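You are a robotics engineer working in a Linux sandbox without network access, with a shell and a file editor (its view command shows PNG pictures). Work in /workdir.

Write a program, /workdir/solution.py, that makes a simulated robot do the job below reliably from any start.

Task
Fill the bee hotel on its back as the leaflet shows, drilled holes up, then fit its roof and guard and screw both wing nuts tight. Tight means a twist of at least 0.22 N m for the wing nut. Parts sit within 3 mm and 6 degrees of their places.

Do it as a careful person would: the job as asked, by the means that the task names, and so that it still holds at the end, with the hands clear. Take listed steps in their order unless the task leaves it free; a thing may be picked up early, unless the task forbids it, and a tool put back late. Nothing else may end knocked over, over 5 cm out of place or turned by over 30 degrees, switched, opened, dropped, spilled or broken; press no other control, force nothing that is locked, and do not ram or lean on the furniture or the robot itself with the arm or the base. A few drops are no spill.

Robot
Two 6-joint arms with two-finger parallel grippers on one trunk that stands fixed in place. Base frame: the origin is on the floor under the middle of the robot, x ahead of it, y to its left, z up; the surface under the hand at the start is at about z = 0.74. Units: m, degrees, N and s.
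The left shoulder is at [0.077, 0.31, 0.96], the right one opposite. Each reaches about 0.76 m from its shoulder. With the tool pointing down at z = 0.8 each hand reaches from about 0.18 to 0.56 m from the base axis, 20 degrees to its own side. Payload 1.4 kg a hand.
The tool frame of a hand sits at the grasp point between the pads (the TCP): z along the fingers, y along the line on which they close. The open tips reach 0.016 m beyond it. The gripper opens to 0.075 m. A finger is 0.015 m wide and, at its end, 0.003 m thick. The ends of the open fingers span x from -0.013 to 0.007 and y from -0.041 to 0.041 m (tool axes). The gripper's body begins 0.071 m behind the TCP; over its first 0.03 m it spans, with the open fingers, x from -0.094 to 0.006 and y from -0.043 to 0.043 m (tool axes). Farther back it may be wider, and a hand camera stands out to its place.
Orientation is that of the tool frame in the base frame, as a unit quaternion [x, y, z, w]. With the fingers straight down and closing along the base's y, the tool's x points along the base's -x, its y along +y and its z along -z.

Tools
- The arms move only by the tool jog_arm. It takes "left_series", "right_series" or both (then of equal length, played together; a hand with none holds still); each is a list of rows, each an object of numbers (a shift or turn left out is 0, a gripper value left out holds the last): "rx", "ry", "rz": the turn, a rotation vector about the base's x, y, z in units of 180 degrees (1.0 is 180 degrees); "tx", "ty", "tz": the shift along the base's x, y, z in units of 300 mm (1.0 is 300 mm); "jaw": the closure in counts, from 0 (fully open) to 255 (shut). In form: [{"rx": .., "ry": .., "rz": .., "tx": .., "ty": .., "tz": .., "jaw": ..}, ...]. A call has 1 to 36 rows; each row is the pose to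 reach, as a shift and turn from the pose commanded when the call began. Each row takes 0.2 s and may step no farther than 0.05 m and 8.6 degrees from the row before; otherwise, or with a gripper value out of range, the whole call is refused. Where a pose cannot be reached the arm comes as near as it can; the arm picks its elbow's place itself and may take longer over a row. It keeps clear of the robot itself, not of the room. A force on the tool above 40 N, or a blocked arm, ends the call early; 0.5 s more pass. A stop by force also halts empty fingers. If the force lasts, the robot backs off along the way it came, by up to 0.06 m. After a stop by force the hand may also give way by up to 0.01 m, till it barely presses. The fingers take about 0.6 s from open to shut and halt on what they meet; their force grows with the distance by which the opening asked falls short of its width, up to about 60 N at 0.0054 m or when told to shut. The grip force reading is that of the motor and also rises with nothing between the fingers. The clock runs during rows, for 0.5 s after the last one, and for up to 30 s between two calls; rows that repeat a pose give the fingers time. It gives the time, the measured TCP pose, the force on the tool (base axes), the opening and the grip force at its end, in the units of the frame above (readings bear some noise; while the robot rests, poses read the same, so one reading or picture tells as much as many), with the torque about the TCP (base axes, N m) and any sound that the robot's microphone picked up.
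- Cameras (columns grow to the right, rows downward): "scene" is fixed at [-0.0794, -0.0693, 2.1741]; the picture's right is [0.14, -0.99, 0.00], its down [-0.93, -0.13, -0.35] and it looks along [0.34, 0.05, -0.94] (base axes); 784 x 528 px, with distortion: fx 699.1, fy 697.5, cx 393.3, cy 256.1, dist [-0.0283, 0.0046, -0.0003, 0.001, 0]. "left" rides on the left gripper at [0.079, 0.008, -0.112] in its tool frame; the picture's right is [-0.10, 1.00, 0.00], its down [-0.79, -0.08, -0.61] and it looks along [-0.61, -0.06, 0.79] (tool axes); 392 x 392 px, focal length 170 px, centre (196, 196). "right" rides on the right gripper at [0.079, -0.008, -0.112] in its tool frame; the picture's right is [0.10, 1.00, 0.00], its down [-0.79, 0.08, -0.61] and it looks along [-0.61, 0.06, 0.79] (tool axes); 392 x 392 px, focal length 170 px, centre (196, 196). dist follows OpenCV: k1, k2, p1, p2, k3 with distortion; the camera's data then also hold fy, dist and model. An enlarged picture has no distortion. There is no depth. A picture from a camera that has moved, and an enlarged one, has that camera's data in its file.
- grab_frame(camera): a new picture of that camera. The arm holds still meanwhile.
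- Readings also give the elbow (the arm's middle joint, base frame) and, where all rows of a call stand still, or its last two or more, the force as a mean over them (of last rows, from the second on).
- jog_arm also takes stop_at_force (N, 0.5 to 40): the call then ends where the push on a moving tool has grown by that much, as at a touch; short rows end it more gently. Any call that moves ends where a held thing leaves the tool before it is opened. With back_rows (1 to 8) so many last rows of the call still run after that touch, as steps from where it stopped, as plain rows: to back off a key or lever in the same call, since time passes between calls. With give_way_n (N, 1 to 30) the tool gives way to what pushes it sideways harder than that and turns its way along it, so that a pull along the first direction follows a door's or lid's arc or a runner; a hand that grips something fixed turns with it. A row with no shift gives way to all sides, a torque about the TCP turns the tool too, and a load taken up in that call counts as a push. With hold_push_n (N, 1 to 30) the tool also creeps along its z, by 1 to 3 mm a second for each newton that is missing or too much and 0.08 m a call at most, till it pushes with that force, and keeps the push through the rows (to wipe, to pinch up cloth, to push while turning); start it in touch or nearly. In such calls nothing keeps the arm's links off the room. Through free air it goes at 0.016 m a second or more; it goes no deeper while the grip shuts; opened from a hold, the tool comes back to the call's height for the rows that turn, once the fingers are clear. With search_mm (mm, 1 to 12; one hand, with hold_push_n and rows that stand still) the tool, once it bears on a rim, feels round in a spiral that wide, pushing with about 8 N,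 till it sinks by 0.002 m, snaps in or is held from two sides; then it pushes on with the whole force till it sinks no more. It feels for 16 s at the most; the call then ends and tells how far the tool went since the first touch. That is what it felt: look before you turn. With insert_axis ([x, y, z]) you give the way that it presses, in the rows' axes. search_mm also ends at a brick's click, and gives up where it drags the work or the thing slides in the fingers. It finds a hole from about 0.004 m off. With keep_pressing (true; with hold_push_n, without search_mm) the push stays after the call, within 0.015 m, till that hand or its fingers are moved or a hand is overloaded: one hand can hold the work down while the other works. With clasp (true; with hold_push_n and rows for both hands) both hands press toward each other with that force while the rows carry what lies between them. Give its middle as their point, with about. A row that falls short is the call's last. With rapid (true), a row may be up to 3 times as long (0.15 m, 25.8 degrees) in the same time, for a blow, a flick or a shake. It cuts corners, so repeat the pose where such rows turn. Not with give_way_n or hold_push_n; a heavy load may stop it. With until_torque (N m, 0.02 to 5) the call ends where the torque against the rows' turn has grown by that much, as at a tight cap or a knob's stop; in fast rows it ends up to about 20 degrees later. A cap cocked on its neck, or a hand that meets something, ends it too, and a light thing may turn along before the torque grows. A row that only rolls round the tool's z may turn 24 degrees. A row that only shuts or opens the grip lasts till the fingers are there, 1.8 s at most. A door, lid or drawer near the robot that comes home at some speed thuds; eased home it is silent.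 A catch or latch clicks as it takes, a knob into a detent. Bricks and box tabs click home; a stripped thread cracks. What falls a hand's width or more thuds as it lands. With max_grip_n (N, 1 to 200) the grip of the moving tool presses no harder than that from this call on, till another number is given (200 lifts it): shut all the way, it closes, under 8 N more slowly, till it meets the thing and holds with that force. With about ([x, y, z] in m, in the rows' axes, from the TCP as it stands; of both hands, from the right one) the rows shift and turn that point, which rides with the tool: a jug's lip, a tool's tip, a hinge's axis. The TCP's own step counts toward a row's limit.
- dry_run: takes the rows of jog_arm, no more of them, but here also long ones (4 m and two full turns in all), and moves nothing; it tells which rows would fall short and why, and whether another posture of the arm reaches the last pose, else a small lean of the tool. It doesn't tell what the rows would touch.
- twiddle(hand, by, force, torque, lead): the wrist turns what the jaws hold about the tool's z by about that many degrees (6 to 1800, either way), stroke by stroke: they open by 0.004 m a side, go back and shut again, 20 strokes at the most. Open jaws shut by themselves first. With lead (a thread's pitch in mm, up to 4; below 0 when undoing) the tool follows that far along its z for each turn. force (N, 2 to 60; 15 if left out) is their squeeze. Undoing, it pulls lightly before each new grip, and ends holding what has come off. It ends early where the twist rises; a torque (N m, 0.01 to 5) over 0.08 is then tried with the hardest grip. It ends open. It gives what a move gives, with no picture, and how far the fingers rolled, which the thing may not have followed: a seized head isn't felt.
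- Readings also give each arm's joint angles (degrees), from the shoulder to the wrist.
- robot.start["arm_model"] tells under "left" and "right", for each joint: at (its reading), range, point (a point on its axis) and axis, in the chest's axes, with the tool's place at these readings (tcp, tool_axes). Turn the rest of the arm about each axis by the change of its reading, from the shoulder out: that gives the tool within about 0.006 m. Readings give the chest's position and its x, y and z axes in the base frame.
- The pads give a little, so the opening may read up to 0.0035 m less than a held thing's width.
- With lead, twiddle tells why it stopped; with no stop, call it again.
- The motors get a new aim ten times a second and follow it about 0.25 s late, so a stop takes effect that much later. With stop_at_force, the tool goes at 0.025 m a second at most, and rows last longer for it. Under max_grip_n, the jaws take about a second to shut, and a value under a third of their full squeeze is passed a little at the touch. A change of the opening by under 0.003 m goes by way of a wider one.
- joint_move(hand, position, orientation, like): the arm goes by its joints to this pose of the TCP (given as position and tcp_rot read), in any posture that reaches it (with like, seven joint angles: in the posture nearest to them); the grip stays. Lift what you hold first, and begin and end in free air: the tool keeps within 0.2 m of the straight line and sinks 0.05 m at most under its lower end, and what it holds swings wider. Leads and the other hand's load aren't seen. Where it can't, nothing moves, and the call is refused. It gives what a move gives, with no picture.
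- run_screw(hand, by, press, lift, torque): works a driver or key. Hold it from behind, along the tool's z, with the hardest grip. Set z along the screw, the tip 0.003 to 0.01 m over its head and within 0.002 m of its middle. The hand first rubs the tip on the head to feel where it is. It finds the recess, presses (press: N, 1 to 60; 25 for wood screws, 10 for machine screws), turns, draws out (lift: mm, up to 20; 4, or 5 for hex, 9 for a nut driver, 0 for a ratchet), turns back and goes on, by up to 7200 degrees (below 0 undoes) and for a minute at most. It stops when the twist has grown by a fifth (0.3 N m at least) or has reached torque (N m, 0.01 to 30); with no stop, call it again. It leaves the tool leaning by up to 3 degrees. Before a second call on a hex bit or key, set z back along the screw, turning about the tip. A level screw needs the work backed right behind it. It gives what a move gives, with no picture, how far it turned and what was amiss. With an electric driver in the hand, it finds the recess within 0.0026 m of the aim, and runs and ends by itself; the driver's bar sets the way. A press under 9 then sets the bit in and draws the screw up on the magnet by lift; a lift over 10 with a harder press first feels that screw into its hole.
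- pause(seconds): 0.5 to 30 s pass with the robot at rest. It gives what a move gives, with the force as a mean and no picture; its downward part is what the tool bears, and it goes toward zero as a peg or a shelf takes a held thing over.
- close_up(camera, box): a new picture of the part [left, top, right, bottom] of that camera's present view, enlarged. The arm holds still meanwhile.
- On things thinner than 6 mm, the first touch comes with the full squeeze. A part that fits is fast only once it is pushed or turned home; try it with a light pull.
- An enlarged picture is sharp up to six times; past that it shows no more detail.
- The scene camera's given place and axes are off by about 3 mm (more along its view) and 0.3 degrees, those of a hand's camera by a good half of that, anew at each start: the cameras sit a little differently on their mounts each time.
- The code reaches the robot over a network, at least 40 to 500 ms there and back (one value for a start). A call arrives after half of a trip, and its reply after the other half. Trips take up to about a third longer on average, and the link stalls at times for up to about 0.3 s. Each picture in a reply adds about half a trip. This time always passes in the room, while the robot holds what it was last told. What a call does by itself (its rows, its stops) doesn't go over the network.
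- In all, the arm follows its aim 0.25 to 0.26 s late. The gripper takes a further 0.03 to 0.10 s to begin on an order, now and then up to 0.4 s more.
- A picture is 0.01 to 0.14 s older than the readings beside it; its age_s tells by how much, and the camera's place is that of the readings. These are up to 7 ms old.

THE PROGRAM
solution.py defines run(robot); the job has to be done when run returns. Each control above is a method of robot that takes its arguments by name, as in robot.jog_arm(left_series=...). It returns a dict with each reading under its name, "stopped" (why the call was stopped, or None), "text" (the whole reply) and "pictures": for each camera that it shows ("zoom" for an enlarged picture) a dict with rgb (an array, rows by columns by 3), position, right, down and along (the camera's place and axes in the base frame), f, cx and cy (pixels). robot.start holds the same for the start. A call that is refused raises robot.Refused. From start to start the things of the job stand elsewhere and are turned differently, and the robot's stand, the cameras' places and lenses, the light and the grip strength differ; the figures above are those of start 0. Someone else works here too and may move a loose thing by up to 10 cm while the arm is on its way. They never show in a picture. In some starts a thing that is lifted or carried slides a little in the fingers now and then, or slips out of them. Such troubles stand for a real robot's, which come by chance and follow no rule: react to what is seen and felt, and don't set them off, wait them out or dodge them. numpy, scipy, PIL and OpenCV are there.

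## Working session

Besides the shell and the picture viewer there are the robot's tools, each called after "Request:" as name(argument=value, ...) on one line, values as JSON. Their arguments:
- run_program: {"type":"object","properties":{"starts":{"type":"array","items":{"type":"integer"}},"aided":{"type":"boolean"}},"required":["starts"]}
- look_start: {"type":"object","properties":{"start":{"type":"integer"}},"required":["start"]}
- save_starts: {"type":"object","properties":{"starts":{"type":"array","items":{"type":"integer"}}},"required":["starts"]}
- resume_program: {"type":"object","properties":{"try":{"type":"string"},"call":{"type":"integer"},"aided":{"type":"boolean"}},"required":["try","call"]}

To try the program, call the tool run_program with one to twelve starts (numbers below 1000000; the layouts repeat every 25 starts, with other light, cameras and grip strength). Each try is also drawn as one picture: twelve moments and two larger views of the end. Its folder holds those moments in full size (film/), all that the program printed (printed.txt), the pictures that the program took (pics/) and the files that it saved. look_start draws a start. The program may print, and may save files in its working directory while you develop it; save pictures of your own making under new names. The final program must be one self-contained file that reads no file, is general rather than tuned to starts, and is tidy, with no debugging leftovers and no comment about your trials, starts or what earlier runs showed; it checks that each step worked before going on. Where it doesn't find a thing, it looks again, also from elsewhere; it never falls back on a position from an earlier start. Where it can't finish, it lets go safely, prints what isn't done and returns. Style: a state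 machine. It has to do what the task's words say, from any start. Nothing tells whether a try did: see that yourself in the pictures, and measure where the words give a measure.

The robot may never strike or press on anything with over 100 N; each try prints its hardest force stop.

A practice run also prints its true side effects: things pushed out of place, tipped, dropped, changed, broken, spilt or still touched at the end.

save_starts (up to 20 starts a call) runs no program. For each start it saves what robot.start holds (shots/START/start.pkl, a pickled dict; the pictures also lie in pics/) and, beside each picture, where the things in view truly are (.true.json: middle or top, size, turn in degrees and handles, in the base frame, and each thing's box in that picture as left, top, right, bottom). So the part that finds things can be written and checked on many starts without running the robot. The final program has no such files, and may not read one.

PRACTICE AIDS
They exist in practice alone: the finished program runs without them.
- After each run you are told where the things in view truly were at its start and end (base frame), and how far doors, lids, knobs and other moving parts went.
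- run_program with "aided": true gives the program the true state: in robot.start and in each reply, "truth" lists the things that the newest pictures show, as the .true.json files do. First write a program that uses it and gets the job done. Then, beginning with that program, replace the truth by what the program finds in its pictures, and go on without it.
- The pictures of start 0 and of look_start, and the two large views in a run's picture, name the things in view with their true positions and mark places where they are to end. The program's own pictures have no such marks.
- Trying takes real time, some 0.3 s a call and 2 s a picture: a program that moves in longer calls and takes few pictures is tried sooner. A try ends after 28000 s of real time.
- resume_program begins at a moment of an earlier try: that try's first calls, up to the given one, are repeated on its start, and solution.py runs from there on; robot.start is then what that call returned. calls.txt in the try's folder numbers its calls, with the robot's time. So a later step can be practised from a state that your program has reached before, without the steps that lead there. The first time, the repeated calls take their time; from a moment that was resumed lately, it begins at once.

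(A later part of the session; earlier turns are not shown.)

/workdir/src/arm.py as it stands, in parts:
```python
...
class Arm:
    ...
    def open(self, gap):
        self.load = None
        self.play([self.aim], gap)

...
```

```bash
cd /workdir; cat > exp/lg.py <<'E'
import sys,re
run=sys.argv[1]; a=int(sys.argv[2]) if len(sys.argv)>2 else 0; b=int(sys.argv[3]) if len(sys.argv)>3 else 9999; full=len(sys.argv)>4
n=0; out=[]
for l in open('/workdir/runs/%s/log.txt'%run):
    l=l.rstrip(); m=re.match(r'([A-Z]+) (\d+) t(\d+)',l)
    if m:
        n=int(m[2])
        if a<=n<=b and m[1] not in ('INSPECT','PICK','VERIFY','CARRY') or full and a<=n<=b: out.append('%s %s t%s'%m.groups())
        continue
    if not a<=n<=b: continue
    l=re.sub(r'\s+',' ',l).replace('[ ','[').replace('-0. ','0 ').replace('. ',' ').replace('.]',']')
    if not full:
        l=re.sub(r' sag .*','',l); l=re.sub(r'(hotel \d+ q\S+) \[.*?\]',r'\1',l)
        if l.startswith(' plan') and out and any(o[:18]==l[:18] for o in out[-2:]): out=[o for k,o in enumerate(out) if not(k>=len(out)-2 and o[:18]==l[:18])]
    out.append(l[:260] if 'found' not in l else (l if full else ' found .. '+l[l.index('missing'):]))
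s=''
for o in out: s+=('\n' if o[0]!=' ' or o.startswith((' plan',' SETB',' lower',' tight')) else ' |')+o.strip()
print(s)
E
python exp/lg.py 027_start52
```

```text
CALIBRATE 0 t0 |calib [0.7 0.5 0.6 0.8 0.8 0.9 1.4 1.3 0.5 0.5 1.1 1.5] ('left', array([0.1, -0.1, 0 , 0.1, 2.4, -1.4]), array([-1 , -5.7, -0.7])) ('right', array([-0.6, 0.4, 0.3, -1.8, -0.3, -4.5]), array([-4.9, 4.1, 3.9]))
SURVEY 31 t78 |again 112 q0.92 60 [-0.2 0.2 -0.8 0 0.2 0 ] |found .. missing {} 36s
CHOOSE 112 t160 |again 116 q1.02 2 [-0.4 -0.7 -0.3 -0.1 -0.1 0.2]
plan l nesting tube (0.343 0.065 0.769) yaw 0 tilt 0 r0.37 lean 5 skew 0 gap 46 -> spot (0.45 0.32) yaw 0 tilt 0 lean 5 cost 9.1 0.4s |glance 119 q0.76 [0.3 0.2 -0.7 0 0.1 0 ] |grasp 122 [0 0.1 0.2 0.1 0 0.1] gap 21.5 of 24.0 |load q0.86 [0.8 -1.5 0.6 0.2 0.4 0 ]
CHOOSE 129 t228 |again 136 q0.85 3 [1 -2.4 -0.7 -0.1 -0.2 -0.3]
plan r case (0.479 0.044 0.786) yaw -104 tilt 0 r0.54 lean 10 skew 0 gap 38 -> spot (0.41 0.06) yaw -120 tilt 0 lean 10 cost 11.0 0.2s |glance 140 q0.90 [-2.6 4.8 2.4 0.4 0.3 0.7] |glance 142 q0.91 [0.9 -1.5 0.4 0 0.1 -0.1] |grasp 146 [1.1 0.3 2.9 0 -0.3 -0.2] gap 15.5 of 15.7 |load q0.88 [0.3 1.7 0.2 -0.3 0 -0.1]
CHOOSE 153 t318 |again 158 q0.96 2 [0.6 -0.3 0.5 0 0.1 0 ]
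plan l long divider (0.604 0.392 0.777) yaw 90 tilt 0 r0.55 lean 7 skew 7 gap 30 -> place lean 0 cost 4.3 0.0s |glance 162 q0.92 [-0.1 1.6 -0.2 -0.3 0 0.1] |grasp 166 [-2.3 -2.1 -3.7 0 0.5 -0.2] gap 7.1 of 7.8 |hotel 168 q0.85 load q0.75 [-0.4 -1.1 -1.2 0.3 0.2 -0.4] foot [2.1 -3.1 107.9] |hotel 171 q0.90 load q0.73 [-0.5 -1.1 -0.9 0.2 0.2 -0.4] foot [-0.2 0 89.6]
lower 177 goal 0 ok (-0.4 -2.3 71) (-0.9 -1.1 56) (-1.0 -1.8 30) (-0.9 -1.7 9) (-0.5 -1.3 -1) |hotel 182 q0.87 |part 183 q0.91 [0.7 0.7 0.8 0 0.1 -0.3]
CHOOSE 183 t383 |again 187 q0.88 2 [0.1 1.2 0.9 0.2 0.2 0.4]
plan l short divider (0.549 0.394 0.777) yaw 91 tilt 0 r0.50 lean 0 skew 0 gap 30 -> place lean 0 cost 0.9 0.0s |glance 190 q0.81 [1.1 -0.2 0.5 0 -0.4 -0.2] |grasp 193 [1 -0.2 0.9 -0.1 -0.3 -0.1] gap 7.1 of 7.8 |hotel 195 q0.85 load q0.82 [-0.2 -1.3 -0.2 0.1 0.1 -0.2] foot [-1.1 0.4 92.1] |hotel 198 q0.87 load q0.82 [-0.2 -1.3 -0.2 0.1 0.1 -0.2] foot [-0.6 -0.5 69.3] |hotel 201 q0.84 load q0.81 [-0.2 -1.3 -0.3 0 0.1 -0.2] foot [-0.1 -0.2 70.6]
lower 206 goal -0 ok (0.3 -0.5 54) (0.2 -0.8 31) (0.1 -0.7 8) (0.1 -0.5 -1) |hotel 211 q0.86 |part 212 q0.95 [0.1 0.3 -0.5 0.1 0 0 ]
CHOOSE 212 t440 |again 216 q0.99 2 [0.9 -1.5 -0.4 0 -0.1 -0.1]
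plan l bamboo cane (0.301 0.251 0.769) yaw -0 tilt 0 r0.25 lean 0 skew 0 gap 40 -> place lean 0 cost 1.4 0.4s |glance 219 q0.73 [-0.8 -0.3 -1 0.1 0 0 ] |grasp 222 [0.3 0.7 0.3 0 0.3 0.1] gap 16.5 of 18.0 |hotel 224 q0.89 load q0.88 [-0.1 -0.8 0.3 -0.5 0.1 0 ] foot [0.3 1.5 90.9] |hotel 227 q0.90 load q0.84 [-0.1 -0.9 0.4 -0.4 0.1 0 ] foot [-0.4 -0.2 70.5]
lower 232 goal 16 ok (-0.2 -0.8 53) (-0.2 -0.5 31) (-0.3 -0.1 19) (-0.2 -0.1 13) |hotel 237 q0.89 |part 238 q0.97 [0.5 0 -1.6 -0.4 -0.6 0 ]
CHOOSE 238 t493 |again 242 q1.01 2 [0.4 0.4 -0.3 0.1 0 -0.1]
plan l bamboo cane (0.280 0.341 0.769) yaw -0 tilt 0 r0.22 lean 0 skew 0 gap 40 -> place lean 0 cost 1.4 0.4s |glance 245 q0.73 [-0.3 -0.7 -1.5 0.3 0.1 0 ] |grasp 248 [-0.9 0.7 -0.4 -0.1 0.3 0.3] gap 16.3 of 18.0 |hotel 250 q0.89 load q0.94 [0.3 -1.1 0.1 -0.3 0.1 0 ] foot [1.6 1.5 92 ] |hotel 253 q0.91 load q0.93 [0.2 -1.1 0.2 -0.2 0.1 0 ] foot [-0.8 -0.8 70.8]
lower 258 goal 16 ok (-0.5 -0.6 54) (-0.5 -1.6 31) (-0.4 -0.2 20) (-0.5 -0.1 14) |hotel 263 q0.89 |part 264 q0.95 [0.5 0.3 -1.4 -0.2 -0.5 0 ]
CHOOSE 264 t545 |again 268 q1.00 2 [0.1 -0.2 -0.5 0.1 -0.1 -0.2]
plan l nesting tube (0.338 0.301 0.776) yaw -0 tilt 0 r0.28 lean 10 skew 0 gap 46 -> place lean 10 cost 2.1 0.3s |glance 271 q0.86 [-0.7 0.4 -1.5 0.2 0.2 0 ] |grasp 274 [0.7 1.1 0.9 0 0.1 0.1] gap 22.9 of 24.0 |hotel 276 q0.90 load q0.89 [-0.1 -1.8 0.1 0.4 0.3 -0.1] foot [2.8 2.7 92.1] |hotel 279 q0.88 load q0.86 [-0.1 -1.8 0.1 0.4 0.4 -0.1] foot [-1.1 -0.4 71 ]
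lower 284 goal 19 ok (-0.9 -1.2 51) (-1.1 -1.5 30) (-0.3 1.0 19) (-0.3 1.1 18) |hotel 289 q0.89 |part 290 q0.88 [0.9 -0.1 -1.1 -0.2 -0.5 0 ]
CHOOSE 290 t593 |again 294 q0.96 2 [0.9 0.9 -0.4 0.1 -0.1 0 ]
plan l nesting tube (0.452 0.228 0.777) yaw -15 tilt 0 r0.40 lean 10 skew 0 gap 46 -> place lean 10 cost 2.1 0.3s |glance 297 q0.86 [-0.5 0.8 -1.5 0.2 0.3 0 ] |grasp 300 [0.5 0.8 0.6 -0.1 0 0.2] gap 21.1 of 24.0 |hotel 302 q0.84 load q0.82 [0.1 -2 0.3 0.6 0.3 -0.1] foot [2.2 1.8 93.3] |hotel 305 q0.86 load q0.84 [0.2 -2 0.1 0.6 0.3 -0.1] foot [1.5 0.6 72.6]
lower 310 goal 16 ok (1.3 -0.9 52) (1.2 -1.5 30) (1.4 0.4 20) (1.5 0.5 12) |hotel 315 q0.85 |part 316 q0.84 [0.5 -1 -1.6 -0.2 -0.2 0 ]
CHOOSE 316 t642 |again 320 q0.85 2 [-1.2 2.3 0.3 0 0 -0.2]
plan l nesting tube (0.476 0.533 0.752) yaw 84 tilt 90 r0.48 lean 45 skew 0 gap 46 -> spot (0.38 0.42) yaw -60 tilt 0 lean 45 cost 13.5 1.5s |glance 323 q0.74 [1.1 0.9 -0.2 0.6 -0.1 -0.2] |grasp 326 [0.2 -0.9 -1.2 -0.2 -0.1 0.1] gap 21.6 of 24.0 |hotel 315 q0.85 load q0.69 [-0.7 -1.1 -0.5 -0.3 -0.1 -0.3]
CHOOSE 333 t694 |again 337 q0.96 2 [1.1 1.1 -0.4 0.1 -0.1 0 ]
plan l nesting tube (0.406 0.253 0.777) yaw 75 tilt 0 r0.35 lean 5 skew 0 gap 46 -> place lean 5 cost 1.7 0.4s |glance 340 q0.87 [-0.8 -1 -1.7 0.1 0.3 0 ] |grasp 343 [-0.1 1.2 0.7 -0.1 0.1 0.1] gap 21.6 of 24.0 |hotel 345 q0.90 load q0.78 [0.4 -0.8 -0.6 -0.6 0.3 0.1] foot [2.5 -1.9 94.3] |hotel 348 q0.89 load q0.81 [0.5 -0.8 -0.8 -0.5 0.3 0.1] foot [-1.1 -0.1 71 ]
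lower 353 goal 19 ok (-0.7 -0.9 52) (-0.8 -0.8 31) (-0.2 0.2 20) (-0.2 -0.3 16) |hotel 358 q0.89 |part 359 q0.84 [0.2 0.2 -1.2 -0.4 -0.3 0 ]
CHOOSE 359 t742 |again 363 q0.95 2 [-1.2 1.2 0.2 0 0 -0.1]
plan l nesting tube (0.357 0.535 0.752) yaw 91 tilt 90 r0.38 lean 45 skew 0 gap 46 -> spot (0.38 0.42) yaw -60 tilt 0 lean 45 cost 13.6 2.2s |glance 366 q0.83 [0.5 1 -0.2 0.6 0 0 ] |grasp 369 [-0.4 1.5 0.7 0 0 0.1] gap 21.6 of 24.0 |hotel 358 q0.89 load q0.66 [-0.1 -1.2 -0.9 -0.1 0.2 -0.1]
CHOOSE 376 t794 |again 380 q0.97 2 [1.3 0.2 -0.4 0.2 0 0 ]
plan l nesting tube (0.384 0.424 0.777) yaw 105 tilt 0 r0.35 lean 0 skew 0 gap 46 -> place lean 0 cost 1.7 0.3s |glance 383 q0.83 [-0.1 -0.5 -1.4 0.2 0.3 0 ] |grasp 386 [0.5 1.6 1 0 -0.3 0.3] gap 21.2 of 24.0 |hotel 388 q0.90 load q0.83 [0 -1 0 -0.4 0.1 0 ] foot [-1 -0.6 93.6] |hotel 391 q0.89 load q0.88 [0 -1 -0.2 -0.4 0 0 ] foot [0.8 0.3 71.8]
lower 396 goal 16 ok (0.7 -1.2 52) (0.8 -1.1 31) (0.5 0.1 21) (0.4 -0.5 11) |hotel 401 q0.90 |part 402 q0.83 [0.1 0.2 -1.1 0.1 -0.3 0 ]
CHOOSE 402 t841 |again 406 q0.88 2 [0.3 0.7 0.5 0.4 0.2 0.6]
plan l drilled block (0.567 0.591 0.769) yaw 55 tilt 1 r0.58 lean 14 skew 14 gap 51 -> place lean 0 cost 8.9 0.1s |glance 409 q0.06 [4.5 3.7 0.2 0.1 -0.1 -0.7]
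CHOOSE 409 t859 |again 413 q0.27 2 [-18.9 46.8 -0.4 -0.2 -0.6 79.6]
SEARCH 413 t869 |found .. missing {} 1s
CHOOSE 421 t887 |again 425 q0.86 2 [-0.5 0.8 3.2 0.9 0.2 1.3]
plan l drilled block (0.560 0.669 0.774) yaw 55 tilt 1 r0.62 lean 41 skew 0 gap 73 -> spot (0.33 0.59) yaw 45 tilt 0 lean 40 cost 12.7 0.2s |glance 428 q0.90 [0.8 -1 -1.1 -0.2 -0.2 -0.6] |grasp 431 [0.2 -0.1 1.4 -0.1 -0.2 0.2] gap 50.2 of 50.8 |hotel 401 q0.90 load q0.91 [-0.4 -1 -0.3 -0.2 0.6 0.1]
CHOOSE 438 t924 |again 442 q0.83 2 [0.4 1.1 0.3 0.3 0.3 0 ]
plan l drilled block (0.337 0.594 0.769) yaw 45 tilt 0 r0.40 lean 0 skew 0 gap 51 -> place lean 0 cost 3.2 0.1s |glance 445 q0.80 [-0.1 -0.2 1.3 -0.1 -0.7 0 ] |grasp 448 [0.1 0.1 1.6 0.2 0 -0.1] gap 28.5 of 28.8 |hotel 450 q0.90 load q0.85 [-0.6 -0.4 0.1 -0.9 -0.1 -0.1] foot [1.4 -1.3 89.1] |hotel 453 q0.89 load q0.90 [-0.5 -0.4 -0.7 -0.8 -0.3 -0.2] foot [0.5 -1.7 71.1] |hotel 456 q0.89 load q0.85 [-0.5 -0.3 -0.3 -1 -0.2 -0.2] foot [-0.8 0.3 70.8]
lower 460 goal 14 ok (-0.7 0.2 53) (-0.9 -0.8 31) (-0.9 -1.3 13) |hotel 465 q0.89 |part 466 q0.94 [-0.1 0.7 4.1 -1.5 -0.3 -0.1]
SETBACK 466 Setback the drilled block is not right down
RECOVER 466 t977
CHOOSE 468 t980 |again 472 q0.88 2 [0.6 0 0.6 0.1 0 0.2]
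plan l drilled block (0.668 0.325 0.769) yaw 139 tilt 0 r0.61 lean 36 skew 7 gap 51 -> spot (0.33 0.59) yaw -45 tilt 0 lean 35 cost 13.5 0.3s |glance 476 q0.82 [-0.6 1.1 1.8 0 0.3 0.1] |grasp 480 [1.5 0.1 2.2 0 -0.1 -0.4] gap 28.6 of 28.8
END 480 t1012
```

```bash
cd /workdir; python exp/lg.py 027_start33 100; python exp/lg.py 027_start56 100
```

```text
CHOOSE 112 t155 |again 116 q0.94 2 [0 -0.1 0 0 0 0 ]
plan l nesting tube (0.375 0.133 0.769) yaw -0 tilt 0 r0.36 lean 5 skew 0 gap 46 -> spot (0.36 0.56) yaw 45 tilt 0 lean 5 cost 9.5 0.8s |glance 119 q0.84 [-0.7 -1 -0.9 0.2 -0.3 0 ] |grasp 122 [1.8 1 0.4 -0.1 0.1 0.2] gap 21.7 of 24.0 |load q0.88 [-1.1 0.5 0.1 -0.1 0.2 0 ]
CHOOSE 129 t224 |again 134 q0.92 2 [0.9 1.2 -0.4 0 -0.1 -0.1]
plan r bamboo cane (0.382 -0.009 0.768) yaw -0 tilt 0 r0.43 lean 5 skew 0 gap 40 -> spot (0.39 -0.38) yaw -15 tilt 0 lean 5 cost 9.5 0.5s |glance 137 q0.82 [-1.7 0 -0.7 0.3 0 0 ] |grasp 140 [0.6 -0.7 -0.1 0 0 0 ] gap 15.8 of 18.0 |load q0.71 [0.4 1.6 0 -0.2 -0.1 0 ]
CHOOSE 147 t307 |again 154 q0.92 3 [1 0.5 0.4 -0.2 -0.2 0 ]
plan l case (0.495 0.080 0.788) yaw -91 tilt 0 r0.49 lean 10 skew 0 gap 38 -> spot (0.43 0.06) yaw 90 tilt 0 lean 10 cost 21.4 0.2s |glance 157 q0.93 [-0.4 0.4 0.9 0 0 -0.1] |grasp 161 [-0.1 -1.2 1.4 0.1 0 0 ] gap 15.7 of 15.7 |load q0.85 [-2.3 0.4 0.5 0 -0.2 0 ]
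CHOOSE 170 t372
plan l drilled block (0.519 0.255 0.776) yaw 45 tilt 0 r0.46 lean 10 skew 0 gap 51 -> place lean 10 cost 0.6 0.2s |again 174 q0.47 2 [-0.2 0.9 0.3 0 0.1 -0.7]
SEARCH 174 t380 |found .. missing {'wing nut': 1} 2s
CHOOSE 182 t397 |again 186 q0.88 2 [-0.5 -0.8 0.4 0.2 0 -0.8]
plan l drilled block (0.537 0.567 0.769) yaw 70 tilt 1 r0.55 lean 25 skew 0 gap 51 -> place lean 25 cost 3.8 0.0s |glance 189 q0.77 [-1.7 1.1 1.5 0.3 0.2 0.5] |grasp 192 [1.9 1.9 4.9 0.2 -0.6 -0.2] gap 28.7 of 28.8 |hotel 194 q0.88 load q0.85 [-0.4 0.2 -0.3 0.3 0 -0.3] foot [-5.6 1.4 90.3] |hotel 197 q0.88 load q0.88 [-0.4 0.1 -0.3 0.5 0 -0.1] foot [-0.9 -1.2 73.1] |hotel 200 q0.88 load q0.88 [-0.4 0.1 -0.3 0.4 0 -0.2] foot [0.2 -0.9 71.3]
lower 205 goal 0 ok (0.4 -0.3 53) (0.8 0.4 31) (0.7 0.2 12) (0.6 0.0 -0) |hotel 210 q0.89 |part 211 q0.86 [-0.4 0.9 1.3 -0.2 -0.2 0.2]
CHOOSE 211 t453 |again 215 q0.90 2 [-0.9 -0.7 3.5 -0.3 -1.6 0.2]
plan l birch log (0.687 0.016 0.772) yaw 0 tilt 2 r0.69 lean 57 skew 0 gap 72 -> spot (0.37 0.53) yaw 30 tilt 0 lean 55 cost 14.1 0.2s |glance 219 q0.78 [-0.2 3 0.6 -0.2 0.1 -0.2] |grasp 222 [-2 -2.4 -3 0 0.4 0 ] gap 49.0 of 50.0 |hotel 210 q0.89 load q0.70 [-0.2 0.6 -0.4 -0.1 -0.1 0.1]
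CHOOSE 229 t499 |again 233 q0.85 2 [1.1 1.1 1.9 0.8 1 -0.2]
plan l birch log (0.374 0.532 0.771) yaw -0 tilt 1 r0.39 lean 5 skew 0 gap 72 -> place lean 5 cost 1.7 0.3s |glance 236 q0.67 [-0.9 -0.3 -1 0 0.4 0.1] |grasp 239 [0.1 -0.1 1.3 -0.4 -0.2 0 ] gap 48.8 of 50.0 |hotel 241 q0.91 load q0.65 [0.2 -0.3 0.2 0.5 0 0 ] foot [-0.3 3.1 88.4] |hotel 244 q0.88 load q0.67 [0.3 -0.5 0.1 0.6 0.1 -0.1] foot [0.3 -0.6 70.2]
lower 248 goal 19 ok (-0.2 -1.1 54) (0.3 -0.7 32) (0.5 -0.5 15) |hotel 253 q0.86 |part 254 q0.91 [-0.2 0.6 1.1 0.2 -0.5 0 ]
CHOOSE 254 t544 |again 259 q0.81 2 [0.2 -2.3 1.8 -0.4 0.1 -0.6]
plan r roof (0.661 -0.306 0.786) yaw 107 tilt 1 r0.60 lean 23 skew 14 gap 31 -> place lean 20 cost 8.7 0.0s |glance 262 q0.72 [-1.1 4 1.9 0 -0.5 0.4] |glance 265 q0.73 [0 -2.2 0.1 0.1 0 -0.2] |grasp 270 [1.8 3.4 2.9 -0.2 -0.2 0.3] gap 9.2 of 9.2 |hotel 272 q0.86 load q0.88 [-2.7 0.8 -1.3 0.3 -0.4 -0.3] foot [0.5 1.2 93.7] |hotel 275 q0.89 load q0.86 [-2.6 0.7 -1.3 0.3 -0.4 -0.3] foot [1.3 -0.1 73.1] |hotel 278 q0.88 load q0.84 [-2.6 0.9 -1.3 0.2 -0.4 -0.3] foot [0.7 0.8 74.2]
lower 290 goal -0 STUCK (0.9 -0.0 53) (1.2 -0.5 46) (0.6 -1.9 45) w(3.8 -1.1 46) (3.1 -2.4 44) w(4.6 -1.5 46) (4.4 -2.0 45) w(3.8 -1.0 46) (2.9 -2.5 44) (0.9 0.3 73)
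SETBACK 290 Setback the roof did not go in
RECOVER 290 t646 |hotel 293 q0.92 load q0.86 [-2.7 0.9 -1.3 0.2 -0.4 -0.3] foot [0.3 0.2 93.2] |hotel 296 q0.86 load q0.84 [-2.5 0.7 -1.4 0.3 -0.4 -0.3] foot [1.3 -1.3 75.6] |hotel 299 q0.88 load q0.84 [-2.6 0.8 -1.4 0.2 -0.4 -0.3] foot [0.2 -0.8 72.9]
lower 305 goal -0 ok (-2.1 1.0 52) (-0.4 0.0 46) (-0.3 -0.1 23) (-0.3 -0.3 1) (-0.1 -0.3 -4) |hotel 310 q0.91 |part 311 q0.61 [-1.5 -1.1 -2.3 -0.4 1.2 -0.1]
CHOOSE 311 t676 |again 315 q0.91 2 [0.6 -0.2 1.6 -0.5 -0.1 0.2]
plan r guard (0.421 -0.189 0.763) yaw 166 tilt 3 r0.38 lean 21 skew 0 gap 33 -> place lean 20 cost 2.5 0.0s |glance 318 q0.81 [0.5 2.3 1 -0.2 0.3 -0.2] |grasp 321 [-1.1 -1.6 -0.3 0.2 0.2 -0.1] gap 11.4 of 11.2 |hotel 323 q0.72 load q0.83 [0.6 1.1 -0.5 -0.2 -0.1 -0.2] foot [1.1 1.7 52.4] |hotel 326 q0.72 load q0.85 [0.6 1.2 -0.5 -0.2 0 -0.2] foot [0.2 1 33.7] |hotel 329 q0.74 load q0.85 [0.6 1.1 -0.5 -0.2 -0.1 -0.2] foot [-1.2 0.6 29.3]
lower 332 goal -0 ok (-1.3 -1.1 18) (-0.9 -1.3 0) |hotel 337 q0.83 |part 338 q0.86 [-0.1 0 0 0.1 0.2 0 ]
CHOOSE 338 t725 |again 342 q0.96 2 [3.2 -0.1 -0.3 0 0.1 -1 ]
plan r wing nut (0.554 -0.347 0.757) yaw 170 tilt 0 r0.50 lean 30 skew 0 gap 36 -> place lean 30 cost 7.0 0.0s |glance 345 q0.60 [-1.3 1.3 -0.3 -0.5 0.4 1.3] |grasp 348 [0.4 -1.9 0.1 0.1 -0.1 -0.4] gap 14.3 of 14.4 |hotel 350 q0.81 load q0.62 [0.3 1.2 -0.6 0.1 0.7 0.3] foot [-0.5 3.3 45.6] |hotel 353 q0.84 load q0.64 [-0.2 1.2 0.1 0.1 -0.4 0.1] foot [0.4 -2 29.4] |hotel 356 q0.82 load q0.58 [0.2 1.2 -0.6 0.1 0.5 0.2] foot [-1.6 0.3 23.7]
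lower 362 goal 6 ok (-2.2 -0.2 12) (-0.2 -1.4 10) w(-0.2 -0.7 4) (-0.2 -1.0 7) (0.0 -1.3 4)
SCREW 365 t782 |hotel 368 q0.84 |part 369 q0.65 [0.5 -0.4 2.9 0.9 0.1 0.6] |hotel 371 q0.86 |! 434 stopped in row 13 (left hand): the torque grew by the amount asked; the commanded pose is now the measured one
tighten 434 True q6 4 -> -33 0.21 0.21 0.26 0.30 0.34 0.35 0.38 0.43
CHOOSE 448 t1028
END 448 t1028

CHOOSE 112 t167 |again 117 q0.92 2 [-0.3 1.5 -0.1 0.1 -0.2 -0.4]
plan r nesting tube (0.356 -0.028 0.769) yaw -0 tilt 0 r0.40 lean 0 skew 0 gap 46 -> spot (0.31 -0.61) yaw -45 tilt 0 lean 0 cost 9.4 0.6s |glance 120 q0.75 [0.7 0 -0.1 0.1 -0.2 0 ] |grasp 123 [-0.5 -1.5 -0.9 -0.1 0.3 -0.1] gap 22.8 of 24.0 |load q0.82 [-0.5 0.7 -0.1 0.2 0.1 0 ]
CHOOSE 130 t250 |again 135 q0.97 2 [0.7 -1.5 -0.3 -0.1 -0.1 0.2]
plan l bamboo cane (0.328 0.014 0.769) yaw 0 tilt 0 r0.39 lean 0 skew 0 gap 40 -> spot (0.37 0.50) yaw 30 tilt 0 lean 0 cost 9.0 0.4s |glance 138 q0.85 [-0.5 -1.6 -0.2 0 0 0 ] |grasp 141 [0.2 1.3 0.5 0.1 0.2 0.1] gap 16.3 of 18.0 |load q0.83 [-0.2 -0.2 -0.6 -0.1 0.1 0 ]
CHOOSE 148 t299 |again 155 q0.88 3 [0.7 -1.1 0.5 0.1 -0.1 -0.2]
plan r case (0.477 -0.055 0.789) yaw -90 tilt 0 r0.48 lean 0 skew 0 gap 38 -> spot (0.39 -0.03) yaw 120 tilt 0 lean 0 cost 11.8 0.3s |glance 158 q0.90 [-0.1 1.7 0.5 0.3 0.1 0.3] |grasp 162 [-0.5 -0.7 -1.1 -0.2 0 -0.1] gap 15.7 of 15.7 |load q0.79 [-0.3 1 0.2 -0.1 -0.1 0 ]
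CHOOSE 170 t359 |again 175 q0.93 2 [-0.6 -1.3 0.1 -0.1 0 -0.6]
plan l drilled block (0.531 0.096 0.777) yaw 88 tilt 0 r0.51 lean 15 skew 0 gap 51 -> place lean 15 cost 1.4 0.0s |glance 179 q0.83 [0.1 1.1 1.1 0.4 0.2 0.5] |grasp 182 [0.5 -1.2 0.2 -0.2 -0.4 -0.4] gap 28.4 of 28.8 |hotel 184 q0.88 load q0.85 [0.7 0.2 0.1 -0.4 0.1 0 ] foot [6.3 -0.8 87.2] |hotel 187 q0.88 load q0.86 [0.7 0.2 0.1 -0.4 0.1 0 ] foot [1.1 0.9 68.7] |hotel 190 q0.86 load q0.74 [0.8 -0.3 0.2 0.1 0.2 0.1] foot [-1.1 -0.4 71.5]
lower 195 goal 0 ok (0.5 -0.2 54) (-0.1 0.0 32) (0.8 0.4 13) (-0.5 0.0 -1) |hotel 200 q0.86 |part 201 q0.88 [-0.5 -0.1 1.4 -0.1 -0.2 0 ]
CHOOSE 201 t422 |again 205 q0.83 2 [-1.1 0.5 0.6 0 0.1 0 ]
plan l birch log (0.778 0.272 0.769) yaw 0 tilt 0 r0.72 lean 61 skew 14 gap 72 -> spot (0.37 0.53) yaw 30 tilt 0 lean 60 cost 21.4 0.2s |glance 208 q0.66 [1.5 -2.5 0.4 0.3 0 0 ] |! 211 stopped in row 3 (left hand): the held thing left the tool; the commanded pose is now the measured one |grasp 212 [0.9 -1.6 2.8 -0.2 -0.3 0 ] gap 5.0 of 50.0
SETBACK 212 Slip the birch log left the fingers
RECOVER 212 t451
SEARCH 214 t456 |found .. missing {'wing nut': 1} 2s
CHOOSE 222 t476 |again 226 q0.90 2 [-0.2 -0.4 0.5 0 0.3 -0.2]
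plan l birch log (0.785 0.287 0.770) yaw -0 tilt 0 r0.73 lean 65 skew 0 gap 72 -> spot (0.37 0.53) yaw 45 tilt 0 lean 65 cost 21.4 0.2s |glance 229 q0.77 [-1.6 0.6 0.6 0.3 -0.8 -0.1] |grasp 232 [-0.9 -1.7 -2.2 -0.1 0.3 -0.2] gap 48.6 of 50.0 |hotel 200 q0.86 load q0.73 [-0.5 0.2 0.5 -0.1 0 0.2]
CHOOSE 239 t516 |again 243 q0.81 2 [1.1 0 0 0.2 -0.1 -0.2]
plan l birch log (0.371 0.531 0.769) yaw -0 tilt 0 r0.39 lean 10 skew 0 gap 72 -> place lean 10 cost 2.8 0.2s |glance 246 q0.71 [2.8 -1.3 -0.1 -0.3 0.4 0.1] |grasp 249 [-0.7 1.5 1.9 0.3 -0.1 0.4] gap 48.5 of 50.0 |hotel 251 q0.86 load q0.84 [1.5 -0.3 -2.3 0.2 -0.6 0 ] SLID foot [-0.9 3.3 96.2] |hotel 254 q0.87 load q0.84 [-0.1 -0.1 0 0.1 -0.1 0 ] foot [-0.2 2.9 71.7] |hotel 257 q0.85 load q0.83 [0.2 0.2 -0.1 -0.2 0.1 0 ] foot [-0.1 0.5 72.9]
lower 261 goal 16 ok (0.5 -0.2 53) (-0.4 -0.7 30) (-0.2 -0.8 12) |hotel 266 q0.86 |part 267 q0.97 [0.3 -1 1.6 0.2 -0.1 0 ]
CHOOSE 267 t569 |again 272 q0.99 2 [-0.9 1.4 -0.2 0.2 -0.1 -0.3]
plan r bamboo cane (0.291 -0.090 0.769) yaw -0 tilt 0 r0.31 lean 10 skew 0 gap 40 -> spot (0.31 -0.61) yaw -45 tilt 0 lean 10 cost 9.6 0.5s |glance 275 q0.86 [0.2 0.2 0.3 0 0 0 ] |grasp 278 [1.7 -0.2 -1.4 0.2 0.1 -0.3] gap 15.7 of 18.0 |hotel 266 q0.86 load q0.80 [-1.2 0.9 2.7 0 1.2 0 ] SLID
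CHOOSE 285 t618 |again 289 q0.82 2 [-0.5 -1.1 0.4 -0.1 0.1 -0.1]
plan r roof (0.538 -0.509 0.788) yaw -100 tilt 4 r0.52 lean 11 skew 14 gap 31 -> place lean 0 cost 6.5 0.0s |glance 293 q0.86 [-1.5 -0.6 1.2 0 -0.2 -0.1] |grasp 298 [1 2.8 -1.5 0 0.2 0.2] gap 9.3 of 9.2 |hotel 301 q0.87 load q0.83 [4.1 1.6 2 -0.6 1.5 -0.4] foot [-8.6 9.1 89.2] |hotel 304 q0.87 load q0.83 [4.2 1.6 2 -0.6 1.5 -0.5] foot [-2 4.3 70.8] |hotel 307 q0.89 load q0.81 [4 1.8 2 -0.8 1.5 -0.4] foot [-0.9 1.1 72.4]
lower 315 goal -0 ok (-0.6 0.0 55) (-0.4 0.5 48) (-0.8 1.0 45) w(1.2 0.3 40) (1.1 0.3 22) (1.1 0.5 0) (1.0 0.0 -5) |hotel 320 q0.89 |part 321 q0.93 [-0.6 0.8 -8.2 0 0.5 0.3]
CHOOSE 321 t704 |again 325 q0.86 2 [1.2 -4.3 1.3 0.5 0.3 0.2]
plan r guard (0.435 -0.276 0.765) yaw 102 tilt 3 r0.38 lean 3 skew 0 gap 33 -> place lean 0 cost 0.7 0.0s |glance 328 q0.86 [2.5 3.6 2 0.6 -0.3 0.1] |glance 330 q0.86 [0 -1 0.2 0 0 -0.2] |grasp 333 [-0.3 1.3 0.1 0.1 0.2 -0.1] gap 11.2 of 11.2 |hotel 335 q0.75 load q0.83 [0.3 1 0.2 -0.1 0 0.2] foot [1.3 1.4 51.9] |hotel 338 q0.71 load q0.83 [0.3 1 0.2 0 0.1 0.2] foot [0.7 1.4 33.7] |hotel 341 q0.72 load q0.86 [0.3 1 0.2 -0.1 0 0.2] foot [-0.3 -0.1 33.1]
lower 344 goal -0 ok (-0.1 0.6 15) (-0.0 -0.8 2) |hotel 349 q0.84 |part 350 q0.86 [0 0.1 0.1 0 0.2 0.1]
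CHOOSE 350 t762 |again 354 q0.92 2 [0.2 -1.6 -0.2 0 0.1 -0.2]
plan r wing nut (0.335 -0.488 0.758) yaw 34 tilt 0 r0.33 lean 0 skew 0 gap 36 -> place lean 0 cost 3.1 0.0s |glance 357 q0.70 [-0.7 0.6 -0.4 -0.8 -0.1 0.1] |grasp 360 [-0.2 0.1 -0.7 0.3 0 -0.1] gap 14.2 of 14.4 |hotel 362 q0.85 load q0.59 [-0.3 0.7 -0.3 0 0.2 0.2] foot [0.2 -0.7 47 ] |hotel 365 q0.84 load q0.63 [-0.3 0.8 -0.1 -0.3 0.2 0 ] foot [-1.5 0.3 26.1] |hotel 368 q0.85 load q0.56 [-0.4 0.9 -0.1 -0.4 0.2 0 ] foot [-0.5 0.1 27.9]
lower 371 goal 6 ok (-0.3 -0.3 9) (-0.6 0.0 4)
SCREW 374 t814 |hotel 377 q0.79 |part 378 q0.62 [-0.1 -0.9 3.5 1.5 0 -0.8] |hotel 381 q0.92 |! 444 stopped in row 15 (left hand): the torque grew by the amount asked; the commanded pose is now the measured one
tighten 444 True q6 -5 -> -44 0.19 0.22 0.26 0.29 0.34 0.37 0.41 0.42
CHOOSE 458 t1079
END 458 t1079
```

```bash
cd /workdir; python exp/lg.py 027_start59 100 | sed -E 's/\|(glance|hotel|again) [0-9]+ q0.[7-9][0-9]( [23])?( \[[^]]*\])?//g'; python exp/lg.py 027_start78 100| sed -E 's/\|(glance|hotel|again) [0-9]+ q(0.[7-9]|1.0)[0-9]( [23])?( \[[^]]*\])?//g; s/ load q0.[7-9][0-9] \[[^]]*\]//g'
```

```text
CHOOSE 112 t164 
plan r case (0.449 -0.060 0.787) yaw 14 tilt 0 r0.46 lean 0 skew 0 gap 38 -> spot (0.41 -0.06) yaw 120 tilt 0 lean 0 cost 17.1 0.3s  |grasp 127 [1.5 0.1 3.3 0.2 -0.3 -0.1] gap 15.8 of 15.7 |load q0.87 [0.5 -0.5 0.3 0.3 0 0.1]
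CHOOSE 134 t245 
plan l drilled block (0.368 0.450 0.769) yaw 134 tilt 1 r0.34 lean 1 skew 0 gap 51 -> place lean 0 cost 0.6 0.0s  |grasp 145 [-0.2 -0.5 -0.2 -0.2 0.1 0.1] gap 28.5 of 28.8  load q0.84 [1.9 -0.2 -1.9 0 0.8 0 ] SLID foot [1.5 -3.8 90.1]  load q0.83 [0 0 -0.1 0 0 0 ] foot [0.2 -1.3 70.7]  load q0.82 [0 0 -0.2 0 0 0 ] foot [0.4 -0.6 71 ]
lower 158 goal 0 ok (0.4 -0.4 52) (-0.0 -0.3 31) (0.2 -0.2 13) (0.4 -0.3 1)  |part 164 q0.99 [0.6 0.4 1.4 -0.6 1.2 -0.2]
CHOOSE 164 t302 
plan r birch log (0.500 0.079 0.777) yaw -1 tilt 19 r0.58 lean 19 skew 0 gap 72 -> place lean 0 cost 2.7 0.6s  |grasp 175 [-0.2 1.3 3.3 0 -0.3 -0.3] gap 48.5 of 50.0  load q0.85 [0.6 0.1 -0.1 -0.3 -0.2 0 ] foot [-0.5 3.6 93 ]  load q0.85 [0.6 0.2 -0.1 -0.4 -0.2 0 ] foot [0.4 0 72.6]
lower 184 goal 16 ok (-0.0 0.7 53) (-0.0 0.2 33) (0.0 -0.2 14)  |part 190 q0.91 [0.3 -0.4 1 0.4 -0.4 0 ]
CHOOSE 190 t396 
plan r bamboo cane (0.317 -0.147 0.769) yaw -0 tilt 0 r0.30 lean 10 skew 0 gap 40 -> spot (0.34 -0.58) yaw -45 tilt 0 lean 10 cost 9.3 0.3s  |grasp 200 [-0.6 0.3 -0.6 -0.2 0 0.1] gap 16.6 of 18.0  load q0.82 [-0.2 0 0.2 -0.1 0.2 0 ]
CHOOSE 207 t437 
plan r roof (0.606 -0.383 0.788) yaw -133 tilt 1 r0.55 lean 14 skew 14 gap 31 -> place lean 0 cost 7.5 0.0s  |grasp 219 [0.1 2.1 2 -0.1 0.1 0.1] gap 9.3 of 9.2  load q0.85 [-9.8 0.5 7 -0.5 -6.7 0.3] SLID foot [10 5.3 89.5]  load q0.91 [-0.3 0.5 -0.1 -0.4 -0.2 -0.1] foot [0.2 1.5 93.2]  load q0.89 [-0.3 0.5 -0.1 -0.4 -0.3 -0.1] foot [0.2 0.4 73.3]
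lower 237 goal -0 ok (0.3 0.7 55) (0.3 0.8 47) (-2.7 2.3 44) w(0.7 0.5 40) (0.6 0.6 21) (0.7 0.5 -1) (0.9 0.2 -4)  |part 243 q0.87 [-0.4 0.6 -7.6 -0.1 -1.1 0.4]
CHOOSE 243 t523 
plan r guard (0.419 -0.318 0.768) yaw 90 tilt 1 r0.36 lean 1 skew 0 gap 33 -> place lean 0 cost 0.8 0.0s  |grasp 253 [0 -1.3 0.6 0 0 -0.3] gap 11.4 of 11.2  load q0.93 [-0.2 -0.1 -0.3 -0.2 -0.1 0.1] foot [0.1 -0.2 51.7]  load q0.93 [-0.2 -0.2 -0.3 -0.1 0 0.1] foot [0.9 0.3 31.6]  load q0.90 [-0.2 -0.1 -0.3 -0.1 0 0.1] foot [0.3 0.6 33 ]
lower 264 goal -0 ok (0.7 -0.2 15) (1.0 -0.7 1)  |part 270 q0.91 [-0.1 0.1 0.2 0 0 0 ]
CHOOSE 270 t580 
plan r wing nut (0.283 -0.223 0.750) yaw 135 tilt 0 r0.24 lean 0 skew 0 gap 36 -> place lean 0 cost 2.7 0.0s |glance 277 q0.60 [-0.1 1.2 0 0.1 0.5 0.3] |grasp 280 [-0.1 -0.8 -0.3 -0.1 0 -0.2] gap 13.9 of 14.4  load q0.64 [0.5 -0.1 0.5 0.1 0 -0.4] foot [1.4 -0.8 45.6]  load q0.62 [0.6 -0.1 0.2 -0.1 0.1 -0.1] foot [0.8 0.1 23.5]
lower 288 goal 6 ok (0.4 -0.4 11) (-0.0 -0.3 4)
SCREW 291 t625  |part 295 q0.59 [0.9 -0.5 4.2 0.7 0.2 -0.6]  |! 360 stopped in row 13 (left hand): the torque grew by the amount asked; the commanded pose is now the measured one
tighten 360 True q6 7 -> -29 0.19 0.24 0.28 0.31 0.34 0.38 0.40 0.43
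CHOOSE 374 t882 
plan r wing nut (0.543 -0.230 0.757) yaw 45 tilt 0 r0.49 lean 0 skew 0 gap 36 -> place lean 0 cost 2.7 0.0s |glance 383 q0.62 [0.2 1.8 -0.3 0.1 0.6 0.3] |grasp 386 [1 -1.4 2.4 -0.3 -0.1 -0.2] gap 14.1 of 14.4  load q0.58 [0 0 0.1 -0.1 -0.1 -0.2] foot [0.1 2 46.1]  load q0.64 [-0.1 0 0.2 -0.1 -0.2 -0.3] foot [-0.4 1.4 24.6]  load q0.58 [-0.1 0 0.1 0 -0.2 -0.3] foot [0.6 0.5 25.6]
lower 397 goal 6 ok (0.7 0.1 8) (0.4 -0.6 4)
SCREW 400 t937  |part 403 q0.65 [0.1 0 4.2 -0.9 0.2 -0.6]  |! 468 stopped in row 19 (right hand): the torque grew by the amount asked; the commanded pose is now the measured one
tighten 468 True q6 30 -> 69 0.23 0.26 0.27 0.30 0.32 0.36 0.41 0.40 0.45
FINISH 483 t1182
END 483 t1182

CHOOSE 112 t178 
plan l nesting tube (0.365 0.046 0.769) yaw 0 tilt 0 r0.40 lean 5 skew 0 gap 46 -> spot (0.31 0.56) yaw 45 tilt 0 lean 5 cost 9.5 0.8s  |grasp 122 [-0.6 0.7 0 0 0.1 0 ] gap 22.6 of 24.0 |load q0.88 [0.5 -1.2 -0.8 -0.1 0.4 0 ]
CHOOSE 129 t248 
plan r case (0.478 -0.005 0.787) yaw -90 tilt 0 r0.51 lean 0 skew 0 gap 38 -> spot (0.39 0.01) yaw 120 tilt 0 lean 0 cost 12.9 0.2s  |grasp 143 [0.8 -1.7 -1.6 -0.3 0.1 -0.1] gap 15.6 of 15.7 |load q0.77 [-0.7 2.9 2.8 -0.5 -1.8 0 ]
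CHOOSE 151 t308 
plan l long divider (0.605 0.343 0.777) yaw 90 tilt 0 r0.55 lean 14 skew 14 gap 30 -> place lean 0 cost 4.7 0.0s  |grasp 163 [0.7 1.6 1 -0.2 -0.3 0.1] gap 7.0 of 7.8  foot [5 -0.4 108.6]  foot [-0.2 0.3 88.9]
lower 174 goal 0 ok (0.4 0.1 73) (-0.3 -0.0 54) (0.4 0.1 32) (-0.3 -0.3 11) (-0.4 -0.2 -1)  |part 180 q0.87 [-0.3 -0.3 -0.4 0.2 0.5 0.1]
CHOOSE 180 t403 
plan l short divider (0.548 0.345 0.777) yaw 90 tilt 0 r0.49 lean 0 skew 0 gap 30 -> place lean 0 cost 0.9 0.0s  |grasp 190 [0.2 -1.5 -0.8 -0.1 0.2 0.1] gap 7.2 of 7.8  foot [-1.2 -0.8 93.6]  foot [-1.5 1.6 73.1]  foot [-2.1 -1.1 74.5]
lower 205 goal -0 ok (1.4 1.4 61) w(0.4 0.1 54) (-0.0 -0.2 53) (0.7 0.2 29) (0.4 -0.1 7) (-0.1 -0.1 1)  |part 211 q0.98 [-0.1 0.3 0.2 -0.2 -0.2 0 ]
CHOOSE 211 t474 
plan l bamboo cane (0.364 0.492 0.769) yaw -1 tilt 1 r0.36 lean 1 skew 0 gap 40 -> place lean 0 cost 1.9 0.3s  |grasp 222 [0.7 1 0.9 0.1 -0.2 0.2] gap 15.7 of 18.0  foot [-1.4 0.8 90.8]  foot [0.9 1.5 70.2]
lower 232 goal 16 ok (-1.1 0.3 53) (0.1 0.6 31) (-0.6 0.2 21) (-0.1 -0.1 12)  |part 238 q0.91 [-0.3 0.6 -1.2 0.3 -0.5 0 ]
CHOOSE 238 t533 
plan l bamboo cane (0.420 0.363 0.776) yaw -0 tilt 0 r0.37 lean 10 skew 0 gap 40 -> place lean 10 cost 2.2 0.3s  |grasp 248 [0.2 0.4 -0.7 -0.2 0.1 -0.1] gap 15.8 of 18.0  SLID foot [-1.9 -0.7 91.4]  foot [-0.8 0.6 73.3]
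lower 258 goal 19 ok (-0.4 0.1 54) (0.1 0.4 29) (-1.2 -0.5 19) (-1.4 -0.3 16)  |part 264 q0.93 [0.3 -0.1 -0.6 0.4 0 0 ]
CHOOSE 264 t585 
plan l nesting tube (0.285 0.373 0.768) yaw -0 tilt 0 r0.24 lean 0 skew 0 gap 46 -> place lean 0 cost 1.5 0.4s  |grasp 274 [-1.1 -0.2 -1.5 -0.2 0.2 0 ] gap 21.4 of 24.0  foot [-0.6 0.5 91.1]  foot [-0.5 0.4 69.8]
lower 284 goal 19 ok (0.3 0.5 52) (0.9 0.7 31) (0.4 0.4 18) (-0.5 0.1 14)  |part 290 q0.79 [-0.1 -0.6 -1.6 0 0 0 ]
CHOOSE 290 t642 
plan r nesting tube (0.319 0.102 0.769) yaw -0 tilt 0 r0.48 lean 0 skew 0 gap 46 -> place lean 0 cost 1.6 0.8s |glance 299 q0.68 [-3 -0.8 0.7 0.2 -0.3 -0.1] |grasp 302 [2.8 -0.5 1.9 0.2 0 -0.3] gap 21.8 of 24.0  foot [-0.6 2.3 90.9]  foot [-0.9 -1.1 72.7]  foot [-1.7 0.7 69.4]
lower 315 goal 16 ok (-1.8 0.9 53) (-1.4 -0.2 31) (-1.2 0.1 22) (0.3 0.9 12)  |part 321 q0.68 [-0.7 0.6 -1 -0.2 0 0 ]
CHOOSE 321 t714 
plan l nesting tube (0.379 0.192 0.777) yaw -75 tilt 0 r0.34 lean 0 skew 0 gap 46 -> place lean 1 cost 1.5 0.4s  |grasp 332 [-0.1 -0.6 0.2 0.3 0 0 ] gap 21.3 of 24.0  foot [3.6 2.5 91.2]  foot [-1.3 -1.4 72.6]  foot [0.7 0.9 70 ]
lower 345 goal 16 ok (0.3 0.8 52) (0.7 0.9 30) (-1.1 0.3 18) (-0.2 0.6 12)  |part 351 q0.77 [0 -0.6 -1.3 -0.2 -0.1 0 ]
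CHOOSE 351 t776 
plan l nesting tube (0.368 0.381 0.776) yaw -0 tilt 0 r0.32 lean 0 skew 0 gap 46 -> place lean 0 cost 1.7 0.4s  |grasp 361 [-0.1 -0.4 -0.7 -0.1 0.1 0.1] gap 22.8 of 24.0  foot [-2.7 2.6 89.4]  foot [-0.4 1.6 70.2]
lower 371 goal 19 ok (-0.4 0.9 52) (0.4 0.9 30) (0.2 0.8 19) (-0.7 0.3 15)  |part 377 q0.86 [0.1 -0.5 -1.2 0.2 -0.1 0 ]
CHOOSE 377 t828 
plan l drilled block (0.391 0.310 0.777) yaw 57 tilt 0 r0.33 lean 0 skew 0 gap 51 -> place lean 0 cost 3.2 0.1s  |grasp 387 [-0.5 0.8 0.1 -0.3 0.2 0.3] gap 28.5 of 28.8  foot [1.1 -0.2 92.9]  foot [-0.3 -0.1 71.8]
lower 396 goal 14 ok (1.1 0.2 53) (-0.1 -0.8 30) (0.5 0.1 12)  |part 402 q0.91 [-0.4 0 1.4 -0.4 -1.2 0.1]
CHOOSE 402 t877 
plan l bamboo cane (0.372 0.423 0.777) yaw 0 tilt 1 r0.33 lean 1 skew 0 gap 40 -> spot (0.40 0.31) yaw 0 tilt 0 lean 0 cost 9.0 1.2s  |grasp 412 [-0.6 1 0.9 0.1 -0.1 0.1] gap 15.9 of 18.0 
CHOOSE 419 t918 
plan l drilled block (0.289 0.452 0.772) yaw 88 tilt 12 r0.27 lean 7 skew 0 gap 51 -> spot (0.33 0.55) yaw -45 tilt 0 lean 5 cost 9.1 0.3s  |grasp 429 [-0.7 0.3 -0.1 -0.1 0 0.1] gap 28.5 of 28.8 |load q0.86 [1.4 -1.1 -0.3 -0.1 1.2 0 ]
CHOOSE 436 t957 
plan l drilled block (0.332 0.503 0.769) yaw -75 tilt 0 r0.34 lean 0 skew 0 gap 51 -> spot (0.33 0.55) yaw -45 tilt 0 lean 0 cost 9.0 0.3s  |grasp 446 [-0.4 1.4 -1.3 -0.2 -0.2 0.4] gap 28.5 of 28.8 |load q0.85 [0.6 -1 0 -0.3 0.1 0 ]
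CHOOSE 453 t994 
plan l drilled block (0.332 0.504 0.769) yaw -60 tilt 0 r0.34 lean 0 skew 0 gap 51 -> spot (0.33 0.55) yaw -45 tilt 0 lean 0 cost 9.0 0.3s
END 457 t1002
```

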